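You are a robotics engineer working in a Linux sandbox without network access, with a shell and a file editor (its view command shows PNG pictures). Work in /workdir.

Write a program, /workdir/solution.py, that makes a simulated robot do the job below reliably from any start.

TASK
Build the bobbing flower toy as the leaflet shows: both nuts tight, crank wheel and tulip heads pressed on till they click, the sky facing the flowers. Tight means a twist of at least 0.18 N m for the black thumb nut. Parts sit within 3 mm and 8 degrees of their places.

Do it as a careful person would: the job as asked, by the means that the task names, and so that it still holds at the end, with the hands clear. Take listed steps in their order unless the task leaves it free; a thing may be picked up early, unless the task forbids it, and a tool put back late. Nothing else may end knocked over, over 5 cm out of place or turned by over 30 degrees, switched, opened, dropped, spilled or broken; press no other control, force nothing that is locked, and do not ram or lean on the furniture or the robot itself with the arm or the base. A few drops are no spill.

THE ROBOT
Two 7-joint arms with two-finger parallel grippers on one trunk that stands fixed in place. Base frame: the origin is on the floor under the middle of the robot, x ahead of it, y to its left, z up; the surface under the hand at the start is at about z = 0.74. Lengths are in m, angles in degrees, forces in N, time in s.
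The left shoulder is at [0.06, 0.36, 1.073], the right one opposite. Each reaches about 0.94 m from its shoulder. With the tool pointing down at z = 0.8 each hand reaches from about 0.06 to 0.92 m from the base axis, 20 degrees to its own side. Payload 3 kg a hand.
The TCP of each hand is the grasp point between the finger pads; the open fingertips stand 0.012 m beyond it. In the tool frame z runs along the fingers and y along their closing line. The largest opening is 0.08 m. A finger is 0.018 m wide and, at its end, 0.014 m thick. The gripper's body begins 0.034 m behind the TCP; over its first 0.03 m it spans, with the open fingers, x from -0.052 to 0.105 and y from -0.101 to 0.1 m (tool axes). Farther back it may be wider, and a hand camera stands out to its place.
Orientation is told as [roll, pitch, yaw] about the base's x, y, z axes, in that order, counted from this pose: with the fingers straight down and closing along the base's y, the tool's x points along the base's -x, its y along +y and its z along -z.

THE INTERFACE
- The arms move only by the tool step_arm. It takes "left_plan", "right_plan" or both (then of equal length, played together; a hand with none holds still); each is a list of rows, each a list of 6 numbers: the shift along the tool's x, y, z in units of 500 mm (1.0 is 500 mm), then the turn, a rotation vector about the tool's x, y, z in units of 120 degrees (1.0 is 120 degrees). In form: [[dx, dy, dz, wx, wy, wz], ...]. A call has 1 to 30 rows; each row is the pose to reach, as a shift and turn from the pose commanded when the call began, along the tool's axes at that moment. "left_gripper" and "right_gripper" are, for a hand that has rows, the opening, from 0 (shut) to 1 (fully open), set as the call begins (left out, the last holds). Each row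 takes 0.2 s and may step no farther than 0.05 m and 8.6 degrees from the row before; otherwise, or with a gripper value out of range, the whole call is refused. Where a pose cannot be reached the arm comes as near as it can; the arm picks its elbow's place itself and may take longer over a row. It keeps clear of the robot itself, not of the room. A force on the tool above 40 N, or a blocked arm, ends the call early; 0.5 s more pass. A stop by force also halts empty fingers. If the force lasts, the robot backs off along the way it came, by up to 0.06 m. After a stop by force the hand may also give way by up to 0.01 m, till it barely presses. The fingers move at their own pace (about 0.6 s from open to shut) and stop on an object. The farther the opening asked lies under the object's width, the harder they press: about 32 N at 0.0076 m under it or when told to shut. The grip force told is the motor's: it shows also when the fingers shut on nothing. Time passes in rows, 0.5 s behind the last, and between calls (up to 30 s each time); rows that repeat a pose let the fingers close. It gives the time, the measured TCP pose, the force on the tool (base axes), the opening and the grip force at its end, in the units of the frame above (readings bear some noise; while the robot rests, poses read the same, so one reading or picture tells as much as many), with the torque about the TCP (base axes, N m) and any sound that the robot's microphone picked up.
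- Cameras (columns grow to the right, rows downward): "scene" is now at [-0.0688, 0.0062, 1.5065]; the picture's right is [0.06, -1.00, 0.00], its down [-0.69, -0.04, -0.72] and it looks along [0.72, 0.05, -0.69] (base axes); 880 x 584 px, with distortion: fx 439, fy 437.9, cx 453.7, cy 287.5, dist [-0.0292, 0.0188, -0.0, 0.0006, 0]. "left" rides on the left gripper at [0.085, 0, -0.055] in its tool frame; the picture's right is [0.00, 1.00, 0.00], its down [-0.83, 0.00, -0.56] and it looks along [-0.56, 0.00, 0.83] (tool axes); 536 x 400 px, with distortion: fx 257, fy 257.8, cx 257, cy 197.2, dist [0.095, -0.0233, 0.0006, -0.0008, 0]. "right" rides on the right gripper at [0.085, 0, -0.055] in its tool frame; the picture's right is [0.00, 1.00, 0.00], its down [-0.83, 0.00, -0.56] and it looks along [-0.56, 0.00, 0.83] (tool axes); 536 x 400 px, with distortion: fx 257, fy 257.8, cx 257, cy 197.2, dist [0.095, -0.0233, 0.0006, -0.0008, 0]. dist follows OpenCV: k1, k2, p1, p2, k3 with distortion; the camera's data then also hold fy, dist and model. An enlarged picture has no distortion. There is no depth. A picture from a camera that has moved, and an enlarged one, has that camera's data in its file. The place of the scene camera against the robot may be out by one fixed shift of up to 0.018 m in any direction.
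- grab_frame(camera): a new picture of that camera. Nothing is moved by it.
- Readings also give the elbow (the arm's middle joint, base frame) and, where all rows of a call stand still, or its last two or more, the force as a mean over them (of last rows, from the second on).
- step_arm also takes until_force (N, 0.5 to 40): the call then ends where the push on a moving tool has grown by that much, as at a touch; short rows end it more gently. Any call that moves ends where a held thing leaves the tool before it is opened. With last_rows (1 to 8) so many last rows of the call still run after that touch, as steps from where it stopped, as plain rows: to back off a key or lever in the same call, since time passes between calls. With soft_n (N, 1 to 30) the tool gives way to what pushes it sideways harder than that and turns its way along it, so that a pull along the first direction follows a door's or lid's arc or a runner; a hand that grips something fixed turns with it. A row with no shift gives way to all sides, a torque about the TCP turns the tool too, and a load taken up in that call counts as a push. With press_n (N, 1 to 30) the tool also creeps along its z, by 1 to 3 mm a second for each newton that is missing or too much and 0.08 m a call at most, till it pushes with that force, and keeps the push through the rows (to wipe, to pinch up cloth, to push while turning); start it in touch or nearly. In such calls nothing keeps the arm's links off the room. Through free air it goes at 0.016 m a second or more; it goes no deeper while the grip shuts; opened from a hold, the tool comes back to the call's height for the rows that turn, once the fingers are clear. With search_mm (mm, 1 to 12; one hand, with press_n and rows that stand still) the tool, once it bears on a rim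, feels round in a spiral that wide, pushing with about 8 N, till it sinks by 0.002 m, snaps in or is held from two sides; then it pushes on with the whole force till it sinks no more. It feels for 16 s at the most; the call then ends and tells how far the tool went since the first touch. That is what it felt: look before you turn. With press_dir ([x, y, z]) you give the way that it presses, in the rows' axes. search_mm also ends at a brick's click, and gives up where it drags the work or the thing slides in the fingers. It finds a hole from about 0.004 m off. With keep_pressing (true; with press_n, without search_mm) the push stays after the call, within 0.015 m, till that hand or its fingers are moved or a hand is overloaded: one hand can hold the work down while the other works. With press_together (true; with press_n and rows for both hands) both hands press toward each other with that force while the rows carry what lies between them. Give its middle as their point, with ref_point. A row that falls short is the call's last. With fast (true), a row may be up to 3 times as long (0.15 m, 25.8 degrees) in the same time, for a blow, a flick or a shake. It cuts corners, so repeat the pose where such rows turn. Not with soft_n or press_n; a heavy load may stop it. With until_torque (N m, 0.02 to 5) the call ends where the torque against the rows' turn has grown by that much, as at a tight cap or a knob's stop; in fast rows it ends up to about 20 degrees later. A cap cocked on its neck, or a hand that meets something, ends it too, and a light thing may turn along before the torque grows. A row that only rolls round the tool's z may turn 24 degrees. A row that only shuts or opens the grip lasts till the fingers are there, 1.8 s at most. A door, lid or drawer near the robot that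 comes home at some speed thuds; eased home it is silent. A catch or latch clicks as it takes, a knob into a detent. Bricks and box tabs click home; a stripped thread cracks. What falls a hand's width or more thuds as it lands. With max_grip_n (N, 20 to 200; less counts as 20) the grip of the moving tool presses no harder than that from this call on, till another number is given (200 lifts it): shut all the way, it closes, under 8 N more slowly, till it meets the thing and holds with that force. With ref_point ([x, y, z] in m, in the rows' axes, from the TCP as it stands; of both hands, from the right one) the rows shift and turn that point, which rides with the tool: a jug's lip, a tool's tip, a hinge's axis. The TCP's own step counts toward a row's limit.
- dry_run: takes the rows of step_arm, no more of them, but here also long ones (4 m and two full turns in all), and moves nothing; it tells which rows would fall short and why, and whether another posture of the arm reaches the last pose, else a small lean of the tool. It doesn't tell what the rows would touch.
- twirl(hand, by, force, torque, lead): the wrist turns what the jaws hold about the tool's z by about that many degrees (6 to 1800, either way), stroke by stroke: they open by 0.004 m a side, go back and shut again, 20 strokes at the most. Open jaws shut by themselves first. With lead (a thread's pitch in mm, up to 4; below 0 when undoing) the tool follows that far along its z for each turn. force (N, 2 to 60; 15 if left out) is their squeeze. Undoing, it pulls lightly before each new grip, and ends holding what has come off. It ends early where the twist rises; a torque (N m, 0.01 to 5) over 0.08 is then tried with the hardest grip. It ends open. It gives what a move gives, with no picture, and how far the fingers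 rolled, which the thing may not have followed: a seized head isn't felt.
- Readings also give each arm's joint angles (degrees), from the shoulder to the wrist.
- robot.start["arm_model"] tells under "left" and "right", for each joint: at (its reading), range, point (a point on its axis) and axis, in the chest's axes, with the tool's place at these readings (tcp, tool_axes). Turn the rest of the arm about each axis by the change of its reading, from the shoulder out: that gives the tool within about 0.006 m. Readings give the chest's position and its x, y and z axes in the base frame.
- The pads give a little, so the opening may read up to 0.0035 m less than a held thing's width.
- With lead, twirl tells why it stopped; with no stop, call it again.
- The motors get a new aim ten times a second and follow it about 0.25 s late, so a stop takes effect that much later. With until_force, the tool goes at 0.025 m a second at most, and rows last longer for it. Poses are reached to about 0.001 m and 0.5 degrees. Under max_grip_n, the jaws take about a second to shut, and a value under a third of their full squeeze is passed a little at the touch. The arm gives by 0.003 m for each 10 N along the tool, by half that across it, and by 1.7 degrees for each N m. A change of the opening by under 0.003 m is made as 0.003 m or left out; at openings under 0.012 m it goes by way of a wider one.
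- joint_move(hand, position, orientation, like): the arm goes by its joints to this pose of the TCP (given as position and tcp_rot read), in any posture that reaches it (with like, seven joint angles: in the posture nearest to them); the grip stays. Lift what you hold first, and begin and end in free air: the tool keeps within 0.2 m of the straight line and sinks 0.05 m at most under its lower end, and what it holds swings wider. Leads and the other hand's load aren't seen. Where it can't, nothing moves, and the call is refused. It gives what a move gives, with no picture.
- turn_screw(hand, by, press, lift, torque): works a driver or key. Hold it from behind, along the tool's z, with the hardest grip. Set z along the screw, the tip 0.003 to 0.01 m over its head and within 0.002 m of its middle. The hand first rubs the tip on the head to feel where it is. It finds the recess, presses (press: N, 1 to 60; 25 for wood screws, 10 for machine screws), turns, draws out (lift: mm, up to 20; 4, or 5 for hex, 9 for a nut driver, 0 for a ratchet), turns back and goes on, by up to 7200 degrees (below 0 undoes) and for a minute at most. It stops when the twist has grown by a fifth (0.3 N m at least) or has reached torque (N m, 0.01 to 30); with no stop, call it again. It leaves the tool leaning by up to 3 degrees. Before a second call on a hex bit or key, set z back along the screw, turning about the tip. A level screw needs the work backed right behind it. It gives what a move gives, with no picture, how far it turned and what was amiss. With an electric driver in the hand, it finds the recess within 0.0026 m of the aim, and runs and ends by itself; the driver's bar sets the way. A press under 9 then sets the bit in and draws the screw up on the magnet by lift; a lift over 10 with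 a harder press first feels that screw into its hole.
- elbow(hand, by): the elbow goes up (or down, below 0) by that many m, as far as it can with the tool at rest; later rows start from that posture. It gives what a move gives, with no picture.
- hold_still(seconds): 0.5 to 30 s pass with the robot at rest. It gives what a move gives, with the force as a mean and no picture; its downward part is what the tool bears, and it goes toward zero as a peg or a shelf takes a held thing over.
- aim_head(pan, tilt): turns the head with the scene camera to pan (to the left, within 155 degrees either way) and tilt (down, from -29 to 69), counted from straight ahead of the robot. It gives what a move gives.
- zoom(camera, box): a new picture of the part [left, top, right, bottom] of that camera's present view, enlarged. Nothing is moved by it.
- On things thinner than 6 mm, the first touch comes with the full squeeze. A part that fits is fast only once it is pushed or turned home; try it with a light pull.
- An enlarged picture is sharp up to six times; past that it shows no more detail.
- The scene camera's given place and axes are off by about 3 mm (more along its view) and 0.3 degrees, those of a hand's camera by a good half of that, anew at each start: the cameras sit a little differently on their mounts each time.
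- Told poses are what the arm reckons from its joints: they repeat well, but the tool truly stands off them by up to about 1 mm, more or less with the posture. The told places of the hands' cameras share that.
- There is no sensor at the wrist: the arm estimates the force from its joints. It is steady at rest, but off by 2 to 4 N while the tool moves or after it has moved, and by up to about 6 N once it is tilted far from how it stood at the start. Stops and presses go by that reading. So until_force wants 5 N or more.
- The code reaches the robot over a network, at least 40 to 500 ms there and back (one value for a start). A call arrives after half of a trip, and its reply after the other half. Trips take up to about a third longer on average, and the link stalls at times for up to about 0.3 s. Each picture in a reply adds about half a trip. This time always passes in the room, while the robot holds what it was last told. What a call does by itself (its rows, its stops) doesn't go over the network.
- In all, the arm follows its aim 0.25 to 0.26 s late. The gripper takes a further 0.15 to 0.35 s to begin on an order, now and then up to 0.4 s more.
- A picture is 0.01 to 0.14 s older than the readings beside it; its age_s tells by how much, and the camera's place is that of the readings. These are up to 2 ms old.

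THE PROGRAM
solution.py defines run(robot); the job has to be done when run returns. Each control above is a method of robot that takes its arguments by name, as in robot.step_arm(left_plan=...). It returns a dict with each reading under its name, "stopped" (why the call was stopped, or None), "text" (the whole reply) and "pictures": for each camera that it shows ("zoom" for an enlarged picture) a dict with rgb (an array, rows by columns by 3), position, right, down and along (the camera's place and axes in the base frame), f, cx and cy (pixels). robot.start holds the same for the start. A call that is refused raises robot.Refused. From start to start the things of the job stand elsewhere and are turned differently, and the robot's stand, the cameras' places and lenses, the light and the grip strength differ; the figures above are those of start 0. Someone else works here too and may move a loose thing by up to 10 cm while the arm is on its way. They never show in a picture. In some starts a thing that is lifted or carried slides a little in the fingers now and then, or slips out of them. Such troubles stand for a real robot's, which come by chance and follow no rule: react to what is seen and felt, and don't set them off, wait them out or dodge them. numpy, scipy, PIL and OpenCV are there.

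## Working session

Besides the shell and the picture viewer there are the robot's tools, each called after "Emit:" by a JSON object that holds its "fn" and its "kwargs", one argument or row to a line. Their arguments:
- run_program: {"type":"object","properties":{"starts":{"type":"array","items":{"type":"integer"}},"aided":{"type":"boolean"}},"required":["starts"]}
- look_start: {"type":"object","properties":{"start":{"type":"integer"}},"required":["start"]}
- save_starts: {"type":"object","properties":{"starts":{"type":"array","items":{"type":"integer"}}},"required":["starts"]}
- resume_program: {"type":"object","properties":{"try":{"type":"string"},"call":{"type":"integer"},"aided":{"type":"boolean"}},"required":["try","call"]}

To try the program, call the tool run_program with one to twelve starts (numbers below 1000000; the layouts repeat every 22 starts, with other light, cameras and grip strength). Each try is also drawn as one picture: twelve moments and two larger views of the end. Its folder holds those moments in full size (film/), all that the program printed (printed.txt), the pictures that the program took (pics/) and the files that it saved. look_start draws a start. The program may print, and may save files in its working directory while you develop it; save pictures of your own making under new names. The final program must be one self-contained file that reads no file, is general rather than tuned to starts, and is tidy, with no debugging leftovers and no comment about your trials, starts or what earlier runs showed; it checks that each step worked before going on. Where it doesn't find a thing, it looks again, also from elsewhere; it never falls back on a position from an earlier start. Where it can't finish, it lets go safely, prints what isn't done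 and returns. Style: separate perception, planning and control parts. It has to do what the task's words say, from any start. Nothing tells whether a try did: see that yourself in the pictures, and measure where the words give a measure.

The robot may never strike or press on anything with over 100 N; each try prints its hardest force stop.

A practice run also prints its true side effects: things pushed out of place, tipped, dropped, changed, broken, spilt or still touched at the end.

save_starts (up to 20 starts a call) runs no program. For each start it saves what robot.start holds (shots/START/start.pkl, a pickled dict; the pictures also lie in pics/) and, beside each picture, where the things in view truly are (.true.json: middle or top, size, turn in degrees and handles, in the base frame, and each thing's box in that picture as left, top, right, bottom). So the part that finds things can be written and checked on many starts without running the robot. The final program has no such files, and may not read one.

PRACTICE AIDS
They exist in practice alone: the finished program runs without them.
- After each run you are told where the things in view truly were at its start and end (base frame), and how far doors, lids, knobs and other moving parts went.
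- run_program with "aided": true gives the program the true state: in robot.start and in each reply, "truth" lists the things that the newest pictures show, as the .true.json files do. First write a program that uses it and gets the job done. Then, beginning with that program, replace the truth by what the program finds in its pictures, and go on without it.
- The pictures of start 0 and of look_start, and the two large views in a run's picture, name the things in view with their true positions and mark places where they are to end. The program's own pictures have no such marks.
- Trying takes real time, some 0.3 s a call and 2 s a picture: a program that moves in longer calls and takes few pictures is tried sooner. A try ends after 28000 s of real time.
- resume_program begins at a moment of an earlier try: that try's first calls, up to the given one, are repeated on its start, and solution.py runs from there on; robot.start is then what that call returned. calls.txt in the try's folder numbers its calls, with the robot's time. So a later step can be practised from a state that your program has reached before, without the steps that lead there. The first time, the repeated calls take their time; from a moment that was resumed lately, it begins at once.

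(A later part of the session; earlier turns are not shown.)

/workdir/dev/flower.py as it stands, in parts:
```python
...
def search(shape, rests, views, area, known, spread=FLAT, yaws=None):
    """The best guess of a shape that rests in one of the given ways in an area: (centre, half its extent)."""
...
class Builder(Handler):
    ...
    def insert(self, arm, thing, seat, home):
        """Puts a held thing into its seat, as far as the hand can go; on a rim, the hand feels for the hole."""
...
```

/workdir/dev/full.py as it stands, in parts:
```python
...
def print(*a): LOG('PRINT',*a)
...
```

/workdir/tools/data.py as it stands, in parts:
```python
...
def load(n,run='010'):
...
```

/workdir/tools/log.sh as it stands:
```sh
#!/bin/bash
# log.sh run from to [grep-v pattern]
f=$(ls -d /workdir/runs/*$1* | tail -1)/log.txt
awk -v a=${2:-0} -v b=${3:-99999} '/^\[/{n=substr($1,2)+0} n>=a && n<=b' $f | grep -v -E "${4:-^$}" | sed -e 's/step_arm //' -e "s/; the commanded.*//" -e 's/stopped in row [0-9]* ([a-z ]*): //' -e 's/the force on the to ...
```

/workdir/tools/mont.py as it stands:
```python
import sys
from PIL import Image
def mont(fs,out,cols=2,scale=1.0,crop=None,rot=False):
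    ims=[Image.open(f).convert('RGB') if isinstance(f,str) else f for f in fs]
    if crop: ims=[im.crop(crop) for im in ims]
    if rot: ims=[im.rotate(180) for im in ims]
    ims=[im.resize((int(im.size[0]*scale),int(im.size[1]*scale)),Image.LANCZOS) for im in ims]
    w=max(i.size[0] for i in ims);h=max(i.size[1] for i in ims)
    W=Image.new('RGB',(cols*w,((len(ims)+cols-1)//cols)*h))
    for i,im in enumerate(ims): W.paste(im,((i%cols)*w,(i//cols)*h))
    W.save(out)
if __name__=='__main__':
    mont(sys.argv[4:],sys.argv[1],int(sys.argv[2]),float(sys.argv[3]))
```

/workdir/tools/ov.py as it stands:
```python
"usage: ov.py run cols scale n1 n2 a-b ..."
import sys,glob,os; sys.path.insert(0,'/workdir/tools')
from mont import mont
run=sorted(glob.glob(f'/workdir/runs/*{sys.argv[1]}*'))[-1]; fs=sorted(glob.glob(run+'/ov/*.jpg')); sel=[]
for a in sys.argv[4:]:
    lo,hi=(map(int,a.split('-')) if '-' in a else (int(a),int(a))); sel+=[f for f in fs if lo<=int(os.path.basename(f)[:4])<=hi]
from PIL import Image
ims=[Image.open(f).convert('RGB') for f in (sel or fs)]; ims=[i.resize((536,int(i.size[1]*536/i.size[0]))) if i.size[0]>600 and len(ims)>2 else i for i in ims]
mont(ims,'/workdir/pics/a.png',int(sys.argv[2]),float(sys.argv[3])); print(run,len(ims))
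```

View /workdir/pics/a.png

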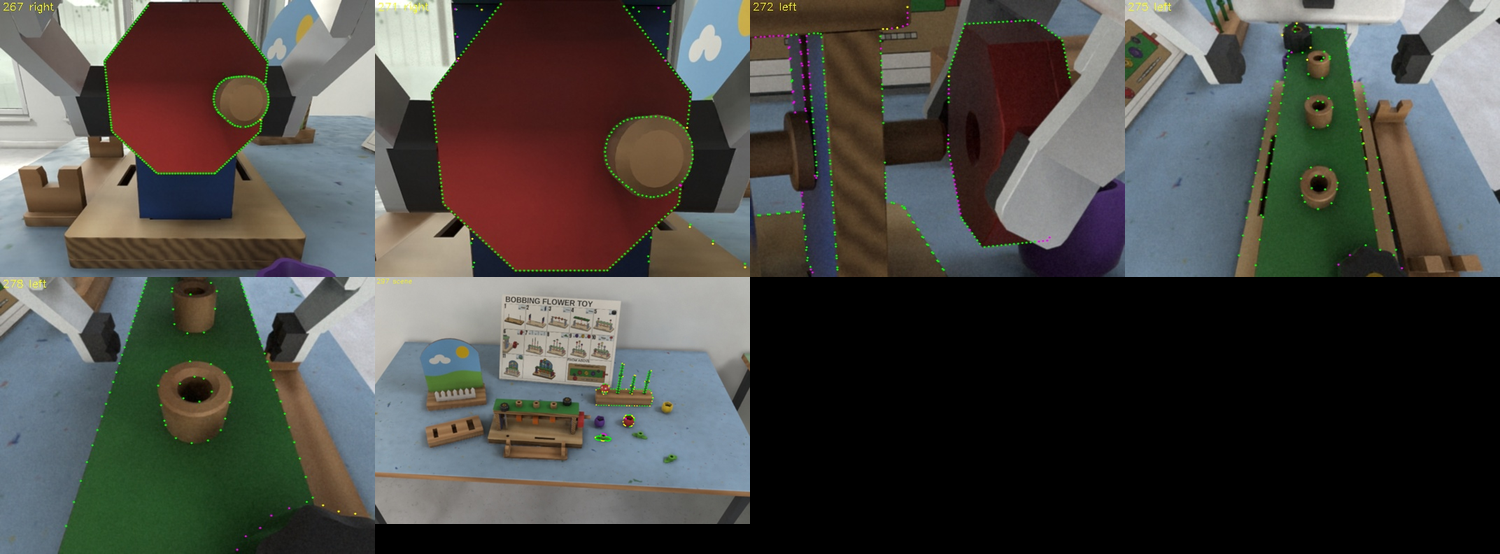

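```bash
cd /workdir; cat > tools/clicks.py <<'EOF'
import re,glob,sys
for d in sorted(glob.glob('/workdir/runs/0[45]*_start*')):
    try: L=open(d+'/log.txt').read().split('\n')
    except: continue
    for i,l in enumerate(L):
        m=re.search(r'\] click_on (\w+) (.*)',l)
        if m and sys.argv[1] in m[2]:
            out=[]; 
            prev=[x for x in L[max(0,i-4):i] if 'step_arm' in x]
            for x in prev[-1:]+L[i+1:i+14]:
                if 'step_arm' in x:
                    p=re.search(r'\} \[([^\]]*)\] yaw (-?\d+) lean (\d+).*F \[([^\]]*)\] o ([\d.]+)',x); 
                    if not p: break
                    pos=list(map(float,p[1].split())); F=list(map(float,p[4].split()))
                    pn=re.search(r"'press_n': (\d+)",x)
                    if not out: p0=pos; out.append(f'lean{p[3]}')
                    elif not pn: break
                    else: out.append(f"{pn[1]}:({pos[0]-p0[0]:.0f},{pos[1]-p0[1]:.1f},{pos[2]-p0[2]:.1f})")
                elif 'heard' in x: out.append('*'+re.search(r'heard[^|]*',x)[0][6:26].strip())
                elif 'withdraw' in x or '!!' in x: break
            print(d.split('/')[-1],m[2][:6],' '.join(out))
EOF
python tools/clicks.py crank | cut -c1-170
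```

```text
042_start201 crank  lean30 12:(1,4.4,0.8) 17:(2,7.9,0.6) 22:(4,12.3,0.4) *, 'snap')] *snap 1:(0,6.2,0.8)
042_start202 crank  lean30 12:(2,4.7,-0.5) 17:(3,8.0,-0.8) 22:(5,11.9,-0.5) *, 'snap')] *snap 1:(2,6.1,-0.2)
042_start203 crank  lean30 12:(2,3.2,-0.1) 17:(3,6.3,0.4) 22:(4,10.3,0.8) *, 'snap')] *snap 1:(1,5.0,0.1)
045_start206 crank  lean30 12:(0,0.5,-0.5) 17:(1,2.9,-1.0) 22:(2,7.2,0.0) *, 'snap')] *snap 1:(-1,1.1,-0.7)
045_start208 crank  lean30 12:(2,4.6,-0.1) 17:(3,8.9,-0.2) *, 'snap')] *snap 1:(1,6.3,0.0)
045_start210 crank  lean30 12:(2,3.7,0.0) 17:(3,6.7,0.4) 22:(3,10.0,0.7) *, 'snap')] *snap 1:(1,4.3,0.2)
048_start204 crank  lean30 12:(2,4.3,0.7) 17:(3,8.2,0.8) *, 'snap')] *snap 1:(1,5.1,0.7)
048_start205 crank  lean30 12:(0,0.1,-0.5) 17:(2,2.4,-0.6) 22:(3,6.1,-0.1) *, 'snap')] *snap 1:(-1,0.4,-0.6)
048_start207 crank  lean30 12:(1,1.0,0.2) 17:(2,5.4,0.3) *, 'snap')] *snap 1:(0,2.0,0.7)
048_start209 crank  lean30 12:(2,4.1,-0.1) 17:(3,7.6,-0.1) 22:(4,11.7,0.1) *, 'snap')] *snap 1:(1,6.5,-0.1)
048_start211 crank  lean30 12:(1,2.9,0.7) 17:(2,5.9,0.3) 22:(2,9.9,0.3) *, 'snap')] *snap 1:(1,5.4,0.6)
048_start212 crank  lean30 12:(1,3.9,0.4) 17:(2,7.5,0.3) 22:(3,11.0,0.3) *, 'snap')] *snap 1:(1,5.0,0.0)
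050_start10 crank  lean30 12:(1,3.0,-0.2) 17:(2,6.6,-0.4) 22:(2,9.7,0.3) *, 'snap')] *snap 1:(0,5.9,0.0)
050_start16 crank  lean30 12:(0,0.2,1.0) 17:(1,1.4,0.5) 22:(2,4.6,0.6) *, 'snap')] *snap 1:(-1,-0.2,0.9)
050_start17 crank  lean31 12:(1,3.2,0.4) 17:(2,6.9,0.8) 22:(3,10.5,1.3) *, 'snap')] *snap 1:(1,4.8,0.2)
050_start18 crank  lean30 12:(2,4.2,0.2) 17:(3,6.9,0.1) 22:(3,9.5,0.6) 26:(4,12.2,1.0) 30:(4,14.8,0.8) 30:(4,15.0,0.8) 1:(1,6.8,0.4)
050_start19 crank  lean29 12:(1,4.9,0.2) 17:(2,8.3,0.5) 22:(3,11.7,0.8) *, 'snap')] *snap 1:(0,5.2,0.5)
050_start20 crank  lean15 12:(2,4.3,-0.2) 17:(3,7.4,0.1) 22:(3,10.7,0.0) *, 'snap')] *snap 1:(1,5.2,-0.2)
050_start8 crank  lean30 12:(1,2.8,0.0) 17:(1,4.9,0.0) 22:(3,9.7,0.3) *, 'snap')] *snap 1:(0,4.0,0.1)
```

```bash
cd /workdir; ls runs/050_start18 | grep -v -E "^(fa_|cp_)"; ls runs/ | tail -30; python - <<'EOF'
import pickle,numpy as np
for f in ('fa_0238','fa_0335','fa_0383'):
    d=pickle.load(open(f'/workdir/runs/050_start18/{f}.pkl','rb'))
    t=d['truth']
    for x in (t if isinstance(t,list) else t.get('things',t)):
        s=str(x)
        if any(k in s for k in('crank','camshaft','base')): print(f,s[:260])
EOF
W=220 tools/log.sh 050_start18 94 125 'TEXT' | grep -v step_arm | cut -c1-200 | head -60
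```

```text
calls.txt
film
film.png
log.txt
ov
pics
printed.txt
rec.pkl
solution.py
045_start205
045_start206
045_start207
045_start208
045_start209
045_start210
045_start211
045_start212
046_start212
047_start212
048_start204
048_start205
048_start207
048_start209
048_start211
048_start212
049_start1
049_start2
049_start3
049_start4
049_start5
049_start6
050_start10
050_start15
050_start16
050_start17
050_start18
050_start19
050_start20
050_start8
fa_0238 {'name': 'crank toy base', 'centre': [0.706, 0.069, 0.798], 'size': [0.29, 0.132, 0.117], 'yaw': -91.0, 'tilt': 0, 'foot_top_z': [0.74, 0.857]}
fa_0238 {'name': 'camshaft', 'centre': [0.705, 0.061, 0.799], 'size': [0.041, 0.043, 0.268], 'yaw': 0.0, 'tilt': 90, 'foot_top_z': [0.77, 0.829]}
fa_0335 {'name': 'crank toy base', 'centre': [0.706, 0.075, 0.798], 'size': [0.29, 0.132, 0.117], 'yaw': -91.0, 'tilt': 0, 'foot_top_z': [0.74, 0.857]}
fa_0335 {'name': 'camshaft', 'centre': [0.705, 0.069, 0.799], 'size': [0.041, 0.043, 0.268], 'yaw': -1.0, 'tilt': 90, 'foot_top_z': [0.77, 0.828]}
fa_0383 {'name': 'crank toy base', 'centre': [0.706, 0.075, 0.798], 'size': [0.29, 0.132, 0.117], 'yaw': -91.0, 'tilt': 0, 'foot_top_z': [0.74, 0.857]}
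fa_0383 {'name': 'camshaft', 'centre': [0.705, 0.069, 0.799], 'size': [0.041, 0.043, 0.268], 'yaw': -1.0, 'tilt': 90, 'foot_top_z': [0.77, 0.828]}
[94] fit [83, 85, 89, 91, 94] camshaft s0.09 n529 d[ 1.2 1.4 -5.8 -0.9 -3.6 -0.4] {scene: [0.5, -0.0, 0.6]}
[94] fit [83, 85, 89, 91, 94] camshaft s0.96 n673 d[ 0.5 -0.6 -0.2 -2.7 -5.9 3.1] {left: [0.4, 0.1, -0.0], right: [-0.4, 0.0, -0.2], scene: [0.2, -0.4, 0.8]}
[94] fit [83, 85, 89, 91, 94] camshaft s0.92 n650 d[ 0.5 -0.5 -0.4 21.5 48.6 -6.2] {left: [0.4, 0.1, -0.1], right: [-0.5, 0.0, -0.0], scene: [0.1, -0.4, 0.6]}
[94] fit [83, 85, 89, 91, 94] camshaft s0.96 n665 d[ 0.5 -0.6 -0.2 -8.1 -16.4 1.4] {left: [0.4, 0.1, -0.0], right: [-0.4, 0.0, -0.2], scene: [0.2, -0.4, 0.8]}
[94] fit [83, 85, 89, 91, 94] camshaft s0.12 n476 d[ 10.7 -3.9 -11.4 -8.4 7.2 6. ] {left: [-0.3, 0.4, -0.3], right: [-0.0, 0.2, 0.3], scene: [1.0, -2.6, 0.8]}
[94] fit [83, 85, 89, 91, 94] camshaft s0.16 n509 d[-1.5 -8.2 -0.3 0. 1.8 -4.4] {left: [0.5, 0.0, -0.2], right: [-0.6, 0.3, 0.1], scene: [0.2, -1.2, 0.1]}
[94] fit [83, 85, 89, 91, 94] camshaft s0.18 n529 d[ 1.4 0.8 -0.4 -2.3 21.1 14.1] {left: [-0.3, -0.6, -0.3], scene: [0.7, 1.4, 0.7]}
[94] fit [83, 85, 89, 91, 94] camshaft s0.96 n673 d[ 0.5 -0.6 -0.2 -2.7 -5.9 3.1] {left: [0.4, 0.1, -0.0], right: [-0.4, 0.0, -0.2], scene: [0.2, -0.4, 0.8]}
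[94] fit [83, 85, 89, 91, 94] camshaft s0.92 n650 d[ 0.5 -0.5 -0.4 21.5 48.6 -6.2] {left: [0.4, 0.1, -0.1], right: [-0.5, 0.0, -0.0], scene: [0.1, -0.4, 0.6]}
[94] fit [83, 85, 89, 91, 94] camshaft s0.11 n467 d[ 11.2 3.9 1.3 2. -0.1 -11.2] {left: [-0.3, -0.3, -0.3], right: [0.3, 0.7, 0.3], scene: [-0.3, -1.8, -0.4]}
[94] fit [83, 85, 89, 91, 94] camshaft s0.96 n664 d[ 0.5 -0.6 -0.2 -33.2 -21.8 2.9] {left: [0.4, 0.1, -0.0], right: [-0.4, 0.0, -0.2], scene: [0.1, -0.4, 0.8]}
[94] fit [83, 85, 89, 91, 94] camshaft s0.10 n456 d[ 12.7 -21.7 -2.1 -10. 14.3 -32.3] {left: [-0.2, -0.5, 0.2], scene: [-0.2, 2.3, -0.3]}
[94] fit [83, 85, 89, 91, 94] camshaft s0.95 n667 d[ 0.5 -0.6 -0.3 -56.5 -29.2 -4.7] {left: [0.4, 0.1, -0.1], right: [-0.4, 0.0, -0.1], scene: [0.2, -0.4, 0.8]}
[94] find_anyhow camshaft [0.65 0.06] s0.96 [639.3 49.6 767.7] (z-axis, array([-0.72, 0.37, -0.59])) 26s
[94] install camshaft
[94] misfit camshaft out -31.5 beside 108.1 askew 18.9
[94] plan camshaft
[94] -> plan 
 pick left [631.6 32.2 768.3] yaw -117 lean 6>-23 open 32 back [-6. 2. 55.] cost 0.3 in-part [26. -0. -0.]
 place left [745.5 23.5 800. ] yaw -98 lean 0>-81 open 32 back [-0. 0. 55.] cost 0.0 in-part [26. 0. 0.] 3.3s
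[94] take camshaft
[95] left 19 {left_gripper: 0.4} [ 591.1 115.9 1000.2] yaw -102 lean 5>-22 F [-1.1 0.2 -1.7] o 32.3 (J, [30, 8, -6, 120, 1, 46, -78]) 
[96] left 13 {} [626.1 34.9 822.9] yaw -117 lean 6>-23 F [-0.8 -1.5 -0.4] o 32.3 
[97] fit [97] camshaft s0.96 n113 d[-0.6 0.2 -0.7 -0.1 0. 0. ] {}
[98] left 1 {} [626.4 34.8 811.5] yaw -117 lean 6>-22 F [-0.8 0. -1.2] o 32.3 
[99] left 7 {until_force: 8} [630.6 31.8 767.1] yaw -117 lean 6>-22 F [ 0. -0.1 -1.1] o 32.3 
[100] fit [100] camshaft s0.91 n204 d[ 0.2 0. -0.3 0.1 -0.1 -0. ] {}
[101] left 1 {left_gripper: 0.0} [630.6 31.8 767.2] yaw -117 lean 6>-23 F [-0.9 -0.5 -0.9] o 8.8 
[102] left 6 {} [631. 32.3 802.5] yaw -117 lean 6>-23 F [-1.1 0.1 -2.3] o 8.8 
[102] carry
[103] left 14 {} [745.8 23.9 881. ] yaw -98 lean 0>-98 F [-1.5 1.3 -1.7] o 8.8 
[104] fit [104] camshaft s0.99 n191 d[-0.1 -0.5 0.2 -0.2 0.1 0.3] {}
[105] left 6 {until_force: 8} [745.1 23.1 845.8] yaw -98 lean 0>-98 F [-0.5 0.1 0.5] o 8.8 
[105] eyes_on left
[106] right 26 {right_gripper: 1.0} [ 636.7 -146.5 912. ] yaw 60 lean 18>59 F [-0.7 1. 0. ] o 79.9 (J, [0, 20, 19, 123, 13, 25, -53]) 
[106] -> eyes_on [left, right] 3.3s
[106] measure left camshaft
[108] fit [107, 108] camshaft s0.93 n307 d[ 0. -0.5 0.1 -0.7 0.3 0.3] {right: [-0.1, 0.3, -0.6]}
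[108] fit [107, 108] grp s0.89 n272 d[-1.6 -0.1 -0.5 0.1 -0. 0.3] {}
[108] fit [107, 108] camshaft s0.92 n308 d[ 0. -0.1 0. -0.4 0. 0. ] | grp s0.87 n267 d[ 0.1 -0.2 0. 0. 0. 0. ] {}
[109] left 4 {until_force: 8} [744.3 22. 842.5] yaw -98 lean 1>-157 F [-0.5 0.5 -1.8] o 8.8 
[109] insert left camshaft
[110] left 30 {until_force: 7} [744.7 21.9 799.4] yaw -98 lean 0>-161 F [-0.9 -0.1 1. ] o 8.8 
[111] left 3 {until_force: 7} [744.5 22.3 799.3] yaw -98 lean 0>-161 F [ 0.8 -0.7 3.2] o 8.8 
[111] withdraw left base
[112] left 1 {left_gripper: 0.4} [744.2 22.6 797.2] yaw -98 lean 0>-161 F [-2. 0.7 -2.2] o 32.0 
[113] left 10 {} [744.1 22.6 852.7] yaw -98 lean 0>-161 F [-1.1 1.1 -1.8] o 32.0 
[113] check camshaft
[115] fit [114, 115] grp s0.84 n324 d[ 0. -0.6 -0.1 0. 0.1 0.1] {left: [0.4, 0.3, 0.8], right: [-0.4, -0.2, -0.4]}
[115] fit [114, 115] camshaft s0.90 n215 d[ 0. 0.1 0.2 -0.2 -1.6 0.2] {left: [0.1, -0.5, 0.2], right: [-0.1, 0.5, -0.3]}
[115] fit [114, 115] camshaft s0.87 n208 d[-0. -0. -5.1 -0.2 -1.8 0.2] {left: [0.0, -0.6, 1.0], right: [0.0, 0.6, 0.3]}
[115] fit [114, 115] camshaft s0.88 n204 d[-0.3 0.2 0.7 3.1 22.1 0.4] {left: [0.2, -0.5, 0.1], right: [-0.0, 0.4, -0.3]}
[115] fit [114, 115] camshaft s0.84 n197 d[-0.2 0.2 -4.5 3. 21.6 0.4] {left: [0.1, -0.6, 0.7], right: [0.1, 0.5, 0.4]}
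[115] fit [114, 115] camshaft s0.47 n235 d[ 0.1 -0.1 -3. -1.6 -0.8 0.2] {left: [0.2, -0.2, 0.7], right: [-0.3, 0.2, 0.0]}
[115] fit [114, 115] camshaft s0.28 n189 d[ 0.5 0.7 -2.7 -0.6 1.4 0.4] {left: [0.5, -0.7, 0.3], right: [-0.8, 0.3, 0.3]}
[115] fit [114, 115] camshaft s0.36 n223 d[ 0.5 0.6 -0.3 -0.2 -0. -0. ] {left: [0.4, -0.9, -0.1], right: [-0.7, 0.6, 0.2]}
[115] fit [114, 115] camshaft s0.26 n201 d[ 0.7 0.5 0.3 -1.3 -0.6 0.5] {left: [0.8, -1.2, -0.1], right: [-1.2, 1.0, 0.0]}
[115] fit [114, 115] camshaft s0.31 n220 d[ 0.5 1. 0.2 0.2 -0.2 0.3] {left: [0.3, -1.0, -0.5], right: [-0.6, 0.4, 0.4]}
[115] fit [114, 115] camshaft s0.30 n211 d[-0.4 0.8 -1.8 -0.2 2.7 -0.5] {left: [-1.1, -1.3, -0.9], right: [1.3, 0.9, 1.4]}
[115] fit [114, 115] camshaft s0.31 n219 d[ 0.3 0.9 0.2 0.1 -0.6 0.3] {left: [0.2, -1.0, -0.2], right: [-0.4, 0.5, 0.1]}
```

```bash
cd /workdir; python tools/clicks.py tulip | grep -E "^0(48|50)" | cut -c1-190; grep -h heard runs/050_start18/log.txt | cut -c1-200 | head -20
```

```text
048_start204 purple lean15 12:(1,-0.4,-6.6) *snap 1:(-0,-0.5,-5.5)
048_start204 red tu lean15 12:(0,0.1,-6.8) *snap 1:(-0,0.3,-5.9)
048_start204 yellow lean15 12:(1,0.3,-6.0) *snap 1:(0,0.1,-5.0)
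048_start205 purple lean29 12:(-0,-0.6,-8.0) *snap 1:(-1,0.1,-7.3)
048_start205 red tu lean17 12:(2,-0.5,-6.6) *snap 1:(1,-0.4,-6.4)
048_start205 yellow lean13 12:(0,-0.1,-6.9) *snap 1:(-0,0.1,-6.3)
048_start207 purple lean1 12:(1,0.1,-6.6) *snap 1:(0,-0.6,-6.2)
048_start207 red tu lean18 12:(1,-0.2,-8.0) *snap 1:(-0,-0.6,-8.0)
048_start207 yellow lean14 12:(0,0.8,-6.9) *snap 1:(0,-0.2,-6.4)
048_start209 purple lean13 12:(1,0.0,-7.9) *snap 1:(0,0.3,-7.0)
048_start211 purple lean2 12:(0,0.5,-2.3) 17:(1,0.5,-7.2) *snap 1:(-1,-0.4,-6.4)
048_start211 red tu lean16 12:(1,0.0,-3.6) 17:(2,0.1,-8.2) *snap 1:(0,-0.6,-7.5)
048_start211 yellow lean12 12:(-1,-0.3,-6.1) *snap 1:(-1,-0.4,-5.2)
048_start212 purple lean13 12:(0,0.2,-6.8) *snap 1:(0,0.5,-6.5)
048_start212 red tu lean17 12:(1,-0.1,-7.8) *snap 1:(0,-0.1,-7.0)
048_start212 yellow lean17 12:(0,0.3,-5.9) *snap 1:(-0,0.2,-5.3)
050_start10 red tu lean74 12:(0,0.4,-6.2) *snap 1:(0,0.2,-5.7)
050_start16 purple lean2 12:(0,0.2,-2.1) 17:(0,0.2,-6.5) *snap 1:(-0,-0.9,-2.0)
050_start16 red tu lean61 12:(0,-0.2,-6.1) *snap 1:(0,-0.5,-5.6)
050_start16 yellow lean41 12:(0,0.9,-1.7) 17:(0,0.6,-6.7) *snap 1:(-0,0.0,-3.7)
050_start17 purple lean58 12:(-0,0.1,-5.0) *snap 1:(-0,0.1,-4.6)
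050_start17 red tu lean74 12:(1,0.6,-8.4) *snap 1:(0,-0.2,-8.3)
050_start17 yellow lean10 12:(-0,0.1,-6.5) *snap 1:(-1,-0.5,-6.3)
050_start18 red tu lean75 12:(0,0.0,-4.2) 17:(0,-0.3,-4.2) 22:(0,-0.2,-4.3) 26:(0,-0.5,-11.8) 30:(-0,0.5,-23.0) 30:(-2,-0.2,-54.5) 1:(-2,-1.2,-54.1)
050_start18 red tu lean18 12:(60,216.2,-76.1) 17:(60,216.2,-76.2) 22:(60,215.9,-76.2) 26:(60,215.3,-76.4) 30:(61,215.4,-77.1) 30:(61,214.7,-78.5) 1:(59,216.7,-78.2)
050_start18 red tu lean18 12:(-59,217.2,-75.4) 17:(-59,216.8,-75.5) 22:(-58,216.5,-75.2) 26:(-57,216.0,-75.8) 30:(-57,216.0,-78.1) 30:(-57,216.3,-78.3) 1:(-59,218.0,-77.9)
050_start18 red tu lean18 12:(194,111.1,-75.1) 17:(194,110.8,-75.2) 22:(195,110.5,-75.2) 26:(195,110.2,-75.4) 30:(196,110.3,-75.9) 30:(196,109.8,-76.3) 1:(194,111.7,-76.3)
050_start18 red tu lean9 12:(156,155.3,-225.4) 17:(157,154.9,-225.9) 22:(158,154.4,-226.0) 26:(158,154.4,-226.2) 30:(158,154.0,-228.9) 30:(158,154.5,-229.1) 1:(156,155.4,-228.6)
050_start18 red tu lean6 12:(102,-103.2,-84.0) 17:(102,-103.5,-84.0) 22:(103,-103.1,-84.3) 26:(103,-103.2,-84.7) 30:(103,-103.3,-86.7) 30:(103,-102.9,-87.2) 1:(101,-103.4,-86.9)
050_start18 red tu lean18 12:(149,259.1,-100.6) 17:(149,258.6,-100.7) 22:(150,258.5,-101.0) 26:(150,258.0,-101.1) 30:(150,257.7,-104.1) 30:(150,257.7,-104.2) 1:(148,259.8,-104.0)
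050_start18 red tu lean18 12:(212,-214.6,-97.7) 17:(212,-213.9,-97.7) 22:(212,-214.0,-97.9) 26:(212,-213.9,-98.0) 30:(212,-213.9,-100.8) 30:(212,-213.6,-101.0) 1:(212,-215.0,-100.7)
050_start18 yellow lean49 12:(1,-0.4,-3.8) 17:(1,0.3,-8.5) *snap 1:(0,-0.2,-7.3)
050_start19 purple lean31 12:(1,0.6,-7.5) *snap 1:(0,0.5,-7.5)
050_start19 red tu lean16 12:(1,0.3,-6.6) *snap 1:(0,0.3,-6.2)
050_start19 yellow lean72 12:(-0,-0.8,-5.2) *snap 1:(-0,-0.6,-4.7)
050_start8 red tu lean17 12:(0,0.3,-6.7) *snap 1:(-0,0.4,-6.3)
050_start8 yellow lean12 12:(-1,0.1,-6.7) *snap 1:(-0,0.3,-6.2)
[318 887s] KEYS [('heard', 'thud')]
[318 887s]      TEXT heard: thud
[810 1813s]      TEXT heard: thud
[861 1909s]      TEXT heard: thud, thud
[1407 2877s]      TEXT heard: snap
[1572 3225s]      TEXT heard: thud, thud
[1573 3227s]      TEXT heard: thud, thud, thud
```

```bash
cd /workdir; python - <<'EOF'
import sys; sys.path.insert(0,'tools')
from mont import mont; from PIL import Image
import glob,os
fs=sorted(glob.glob('runs/050_start18/ov/*.jpg'))
print([os.path.basename(f)[:4] for f in fs if 295<int(os.path.basename(f)[:4])<440 or 1125<int(os.path.basename(f)[:4])<1200])
EOF
python tools/ov.py 050_start18 4 0.7 345-362 1143-1146 1164 1175-1188
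```

```text
['0297', '0298', '0299', '0300', '0301', '0302', '0303', '0304', '0305', '0306', '0307', '0310', '0313', '0322', '0324', '0326', '0330', '0332', '0335', '0338', '0341', '0347', '0349', '0355', '0358', '0361', '0369', '0371', '0373', '0378', '0380', '0383', '0386', '0389', '0398', '0400', '0402', '0405', '0407', '0410', '0413', '0416', '0420', '0423', '0424', '0430', '0431', '0438', '1130', '1133', '1134', '1138', '1140', '1144', '1145', '1162', '1164', '1166', '1169', '1171', '1175', '1177', '1181', '1184', '1187']
/workdir/runs/050_start18 13
```

View /workdir/pics/a.png

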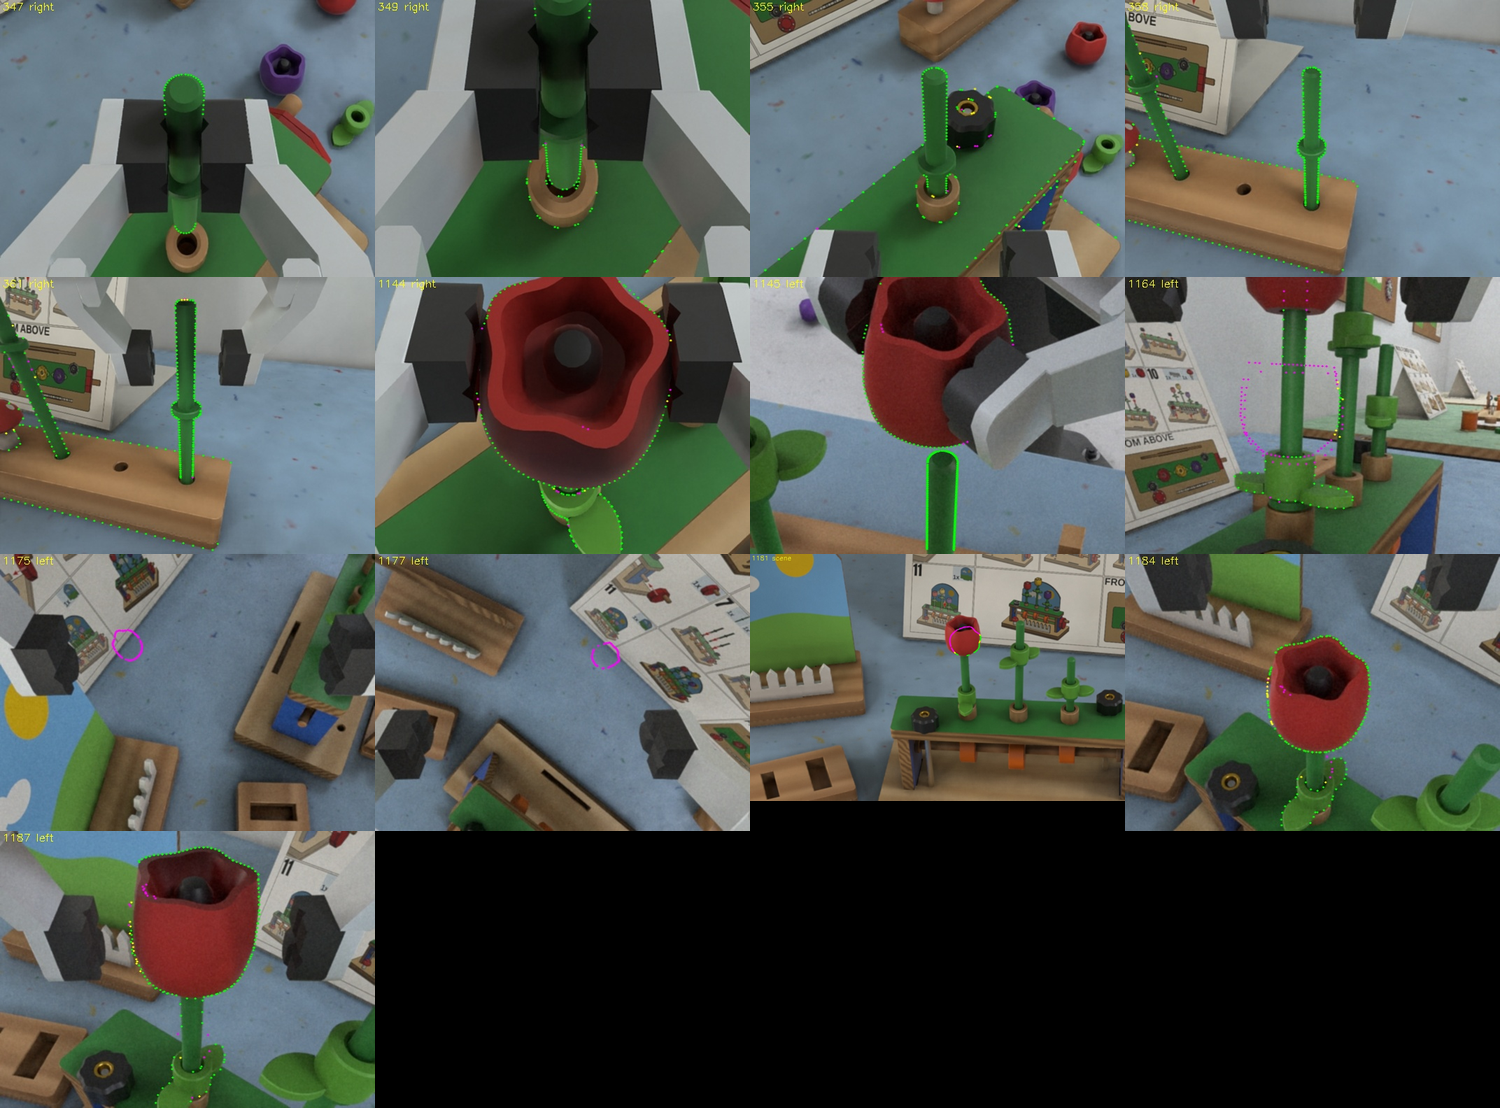

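```bash
cd /workdir; sed -n 1,250p src/20_shapes.py | grep -v "^$" | sed -n 75,215p
```

```text
    points = [(sx * (length / 2 - rounding) + rounding * np.cos(a + k * np.pi / 2),
               sy * (width / 2 - rounding) + rounding * np.sin(a + k * np.pi / 2))
              for k, (sx, sy) in enumerate([(1, 1), (-1, 1), (-1, -1), (1, -1)]) for a in arc]
    return np.array(points) + centre
def prism(outline, low, high, paints, place=None):
    """A star-shaped, counter-clockwise outline drawn out along z; paints are for bottom, side and top."""
    hub = np.broadcast_to(np.mean(outline, axis=0), np.shape(outline))
    return Loft([ring(hub, low), ring(outline, low), ring(outline, high), ring(hub, high)], paints, place)
def lathe(profile, paints, place=None, n=24):
    """A body of revolution from (radius, z) pairs that run outward along the bottom, up, and back in."""
    return Loft([ring(circle(r, n), z) for r, z in profile], paints, place)
def lobed(profile, paints, lobes):
    """A body of revolution from (radius, depth of its lobes, z) triples."""
    wave = np.cos(np.arange(6 * lobes) * np.pi / 3)
    return Loft([ring(circle(r + depth * wave, len(wave)), z) for r, depth, z in profile], paints)
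def inlay(outline, z, paint, place=None):
    """A patch, such as the mouth of a hole, that shows through the face just above it."""
    hub = np.broadcast_to(np.mean(outline, axis=0), np.shape(outline))
    return Loft([ring(outline, z), ring(hub, z)], paint, place, inlay=True)
ALONG_X = turn(Y, 90) @ turn(Z, 90)   # takes an outline's x, y to y, z and draws it out along x
UPRIGHT = turn(X, 90)                 # takes an outline's x, y to x, z and draws it out along -y
SIDES = (-1, 1)
HALF_TURN = turn(Z, 180)
STUDS, PITCH = ((-92, -20), (92, 20)), 1.0
def base_shape():
    mouths = [rectangle(12.5, 40.8, (115 * side, 0)) for side in SIDES]
    mouths += [rectangle(60.8, 6.7, (30, -50)), rectangle(90.8, 6.7, (0, 52)), circle(4.15, 12, (-85, -48))]
    studs = [lathe([(3, 20), (3, 85), (3, 115.5), (1.8, 117), (0, 117)], [PLAIN, WHITE, WHITE, WHITE],
                   at_mm(*stud, 0), 12) for stud in STUDS]
    return Shape(prism(rectangle(289.6, 131.6, rounding=5), 0, 20, WOOD), *studs,
                 *[inlay(mouth, 19.1, DARK) for mouth in mouths])
def wall_shape():
    prong = np.array([(5.8, 48.6), (27.6, 48.6), (27.6, 85.6), (9.2, 85.6), (5.8, 80)])
    outlines = [rectangle(55.2, 34.2, (0, 31.5)), rectangle(39.2, 14, (0, 7.4)), prong, prong[::-1] * (-1, 1)]
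    return Shape(*[prism(outline, -6, 6, [BLUE, WOOD, BLUE], ALONG_X) for outline in outlines])
def camshaft_shape():
    shaft = lathe([(0, -126.5), (4, -126.5), (5, -125.5), (5, 139.5), (4, 140.5), (0, 140.5)], WOOD, ALONG_X, 16)
    collars = [lathe([(0, -2.1), (8.7, -2.1), (8.7, 2.1), (0, 2.1)], WOOD, at_mm(105.6 * side, 0, 0) @ ALONG_X, 16)
               for side in SIDES]
    cams = [lathe([(0, -8.1), (16.1, -8.1), (16.9, -7.3), (16.9, 7.3), (16.1, 8.1), (0, 8.1)], ORANGE,
                  turn(X, -120 * k) @ at_mm(52 * k, 0, 5) @ ALONG_X) for k in (-1, 0, 1)]
    return Shape(shaft, *collars, *cams)
def deck_shape():
    bushes = [lathe([(9, 12), (9, 25.3), (8.2, 26.1), (6, 26.1), (4.2, 24.3), (4.2, 12), (0, 12)],
                    [WOOD] * 4 + [DARK] * 2, at_mm(52 * k, 0, 0), 20) for k in (-1, 0, 1)]
    holes = [inlay(circle(3.3, 12, stud), 12, DARK) for stud in STUDS]
    return Shape(prism(rectangle(255.6, 55.7, rounding=4.7), 0, 12, [WOOD, WOOD, GREEN]), *bushes, *holes)
def nut_shape():
    return Shape(lobed([(3.3, 0, 0), (4.9, 0, 0), (11.5, 0.7, 0), (13.1, 0.7, 1.5), (13.1, 0.7, 14.5), (11.5, 0.7, 16),
                        (4.9, 0, 16), (3.3, 0, 16), (3.3, 0, 0)], [WOOD] + [DARK] * 5 + [WOOD, PLAIN], 8))
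def crank_shape():
    corners = np.radians(22.5 + 45 * np.arange(8))
    return Shape(prism(26.05 * np.column_stack([np.cos(corners), np.sin(corners)]), 0, 17.5, RED, ALONG_X),
                 lathe([(5.8, 17.5), (5.8, 38), (4.6, 39.2), (0, 39.2)], WOOD, at_mm(0, 0, 14.3) @ ALONG_X, 16))
def stem_shape(length):
    return Shape(lathe([(0, 0), (2.9, 0), (3.85, 1), (3.85, length - 0.7), (2.9, length + 0.3), (0, length + 0.3)],
                       GREEN, n=16),
                 lathe([(0, -3), (7.25, -3), (7.25, 0), (0, 0)], GREEN, at_mm(0, 0, length - 44), 16))
def leaf_shape():
    edge = [(7, 5.6), (11, 6.9), (15, 7), (19, 5.6), (22, 3.3)]
    blade = [(x, -y) for x, y in edge] + [(24.2, 0)] + edge[::-1]
    hub = lathe([(4.3, 0), (8.9, 0), (8.9, 14.3), (8.2, 15), (4.3, 15), (4.3, 0)], [LIME] * 4 + [PLAIN])
    return Shape(hub, prism(blade, 0, 3.5, LIME), prism(blade, 0, 3.5, LIME, HALF_TURN))
def tulip_shape(paint):
    return Shape(lobed([(0, 0, 0), (9.5, 0, 0), (15.6, 0.1, 6), (17.1, 0.2, 12), (16.8, 0.4, 22), (14.1, 1.5, 30),
                        (11.9, 1.5, 30), (9, 0, 18), (0, 0, 18)], [paint] * 6 + [PLAIN] * 2, 5))
def toadstool_shape():
    return Shape(lathe([(0, 0), (3, 0), (4, 1), (4, 14), (6.9, 14), (6.9, 31.8), (0, 31.8)], WHITE, n=16),
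                 lathe([(0, 31.8), (15.6, 31.8), (16.8, 34), (15.7, 39.6), (12.6, 43.7), (9.8, 46.6), (4, 48.3), (0, 48.7)], RED))
def fence_shape():
    picket = np.array([(-6, 20), (6, 20), (6, 45.3), (0, 53.7), (-6, 45.3)])
    outlines = [rectangle(132, 14.8, (0, 21.4)), rectangle(60, 14, (0, 7))] + [picket + (20 * k, 0) for k in range(-3, 4)]
    return Shape(*[prism(outline, -3, 3, WHITE, UPRIGHT) for outline in outlines])
def sky_shape():
    a = np.linspace(1.08, -1.08, 15)
    arch = np.vstack([[(-94.7, 90), (94.7, 90)], np.column_stack([107.4 * np.sin(a), 99.2 + 107.7 * np.cos(a)])])
    panels = [(arch, AZURE), (rectangle(189.4, 30, (0, 75)), PLAIN), (rectangle(189.4, 46, (0, 37)), LIME),
              (rectangle(90, 14, (0, 7)), LIME)]
    return Shape(*[prism(outline, -3, 3, [WOOD, WOOD, paint], UPRIGHT) for outline, paint in panels],
                 inlay(circle(21.1, 24, (43.7, 155)), 3, YELLOW, UPRIGHT))
def block_shape(length, width, height, centre=(0, 0)):
    return Shape(prism(rectangle(length, width, centre, 4), 0, height, WOOD))
def cradle_shape():
    posts = [prism(rectangle(10, 14, (82 * u, 13 * v)), 0, 41, WOOD) for u in SIDES for v in SIDES]
    return Shape(prism(rectangle(188.5, 43, rounding=3), 0, 9, WOOD), *posts)
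def leaflet_shape():
    return Shape(*[prism(rectangle(420, high - low, (0, (high + low) / 2)), -1, 1, paint, turn(X, -30) @ UPRIGHT)
                   for low, high, paint in ((0, 100, WHITE), (100, 297, PLAIN))])
def finger_shape():
    """One finger as its own camera sees it, with its pad's face at y = 0."""
    def block(upper, lower, paint):
        rings = [ring([(x - 0.45, near), (x - 0.45, far), (-x - 0.45, far), (-x - 0.45, near)], z)
                 for z, near, far, x in (upper, lower)]
        return Loft([rings[0] * 0 + rings[0].mean(axis=0), *rings, rings[1] * 0 + rings[1].mean(axis=0)], paint)
    return Shape(block((-5.25, -0.3, 3, 9.15), (9.6, -0.3, 3, 9), PLAIN),
                 block((-5.25, 3, 9.43, 9.15), (9.6, 3, 9.45, 9), DARK),
                 block((-5.25, 9.43, 14.44, 9.15), (9.6, 9.45, 14.3, 9), WHITE),
                 block((-26, 16, 26, 10.5), (-5.25, 8.4, 15.4, 9.45), PLAIN))
# The hand behind its fingers, as boxes in the tool frame: x from, to, y from, to, z from, to.
HAND_BOXES = MM * np.array([(-20, 20, -101, 101, -64, -34), (-24, 24, -104, 104, -112, -64),
                            (-53, -20, -17, 17, -82, -44), (74, 109, -13, 13, -84, -49), (24, 80, -7, 7, -100, -70),
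                            (-46, 46, -46, 46, -250, -108), (0, 75, -92, 92, -152, -113)]
                           ).reshape(-1, 3, 2).transpose(0, 2, 1)
FINGER_BOXES = MM * np.array([(-9, 9, 0, 14.5, -5, 12), (-9.5, 9.5, 8, 19, -12, -5), (-10, 10, 10, 23, -18, -12),
                              (-10.5, 10.5, 10, 26.5, -30, -18), (-10.5, 10.5, 0, 26.5, -34, -30)]
                             ).reshape(-1, 3, 2).transpose(0, 2, 1)
FINGER = finger_shape()
LIMB = Shape(lathe([(0, -70), (50, -55), (72, -10), (72, 370), (55, 425), (0, 445)], PLAIN, n=8))
HAND = Shape(*[prism(rectangle(*(high - low)[:2], (high + low)[:2] / 2), low[2], high[2], PLAIN)
               for low, high in HAND_BOXES / MM])
```

```bash
cd /workdir; for r in 042_start201 042_start202 042_start203 045_start206 045_start208 045_start210 048_start204 048_start205 048_start207 048_start209 048_start211 048_start212 050_start10 050_start16 050_start17 050_start18 050_start19 050_start20 050_start8; do echo -n "$r "; grep -B200 -m1 "click_on right crank" runs/$r/log.txt | grep " place right" | tail -1 | cut -c1-150; done
```

```text
042_start201       place right [ 718.8 -117.9  804.8] yaw 87 lean 30>87 open 70 back [ -1. -27.  48.] cost 0.0 in-part [14. -0.  4.] 0.1s
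042_start202       place right [ 723.5 -107.6  803.9] yaw 81 lean 30>81 open 70 back [ -4. -27.  48.] cost 0.0 in-part [14.  0.  4.] 2.5s
042_start203       place right [731.1 -97.2 804.1] yaw 87 lean 30>87 open 70 back [ -1. -28.  48.] cost 0.0 in-part [13.  0.  4.] 2.1s
045_start206       place right [ 721.8 -106.4  803.9] yaw 87 lean 30>87 open 70 back [ -1. -27.  48.] cost 0.0 in-part [13. -0.  4.] 0.4s
045_start208       place right [712.9 -97.5 803.9] yaw 83 lean 30>84 open 70 back [ -3. -27.  48.] cost 0.0 in-part [13.  0.  4.] 4.5s
045_start210       place right [ 733.  -113.6  804. ] yaw 85 lean 30>85 open 70 back [ -2. -27.  48.] cost 0.0 in-part [14. -0.  4.] 6.4s
048_start204       place right [720.9 -96.3 803.9] yaw 86 lean 30>87 open 70 back [ -2. -28.  48.] cost 0.0 in-part [13.  0.  4.] 0.8s
048_start205       place right [ 716.4 -104.9  804.4] yaw 75 lean 30>75 open 70 back [ -7. -27.  48.] cost 0.0 in-part [13.  0.  4.] 0.8s
048_start207       place right [725.6 -95.7 803.6] yaw 84 lean 30>84 open 70 back [ -3. -28.  48.] cost 0.0 in-part [14.  0.  4.] 0.8s
048_start209       place right [720.8 -97.4 803.3] yaw 86 lean 30>86 open 70 back [ -2. -28.  47.] cost 0.1 in-part [13. -0.  3.] 0.2s
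048_start211       place right [702.3 -80.6 803.9] yaw 89 lean 30>90 open 70 back [ -0. -28.  48.] cost 0.0 in-part [14. -0.  4.] 0.8s
048_start212       place right [719.2 -89.4 803.6] yaw 88 lean 30>89 open 70 back [ -0. -28.  48.] cost 0.0 in-part [14.  0.  4.] 0.7s
050_start10       place right [726.2 -87.4 804.1] yaw 90 lean 30>90 open 70 back [  0. -27.  48.] cost 0.2 in-part [13.  0.  4.] 2.1s
050_start16       place right [720.3 -99.7 803.8] yaw 85 lean 30>85 open 70 back [ -3. -27.  48.] cost 0.0 in-part [14.  0.  4.] 1.8s
050_start17       place right [ 731.3 -121.7  804. ] yaw 90 lean 30>90 open 70 back [ -0. -28.  48.] cost 0.0 in-part [13.  0.  4.] 0.5s
050_start18       place right [704.6 -64.9 799.7] yaw 89 lean 30>89 open 70 back [ -0. -28.  48.] cost 0.2 in-part [ 9.  0. -0.] 0.7s
050_start19       place right [ 727.6 -103.7  803.9] yaw 85 lean 30>86 open 70 back [ -2. -28.  48.] cost 0.0 in-part [14.  0.  4.] 0.8s
050_start20       place right [ 741.  -112.9  812.1] yaw 84 lean 15>84 open 70 back [ -1. -14.  53.] cost 2.2 in-part [ 9. -0. 12.] 14.1s
050_start8       place right [ 723.8 -112.3  804.2] yaw 88 lean 30>88 open 70 back [ -1. -28.  48.] cost 0.0 in-part [13.  0.  4.] 0.9s
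```

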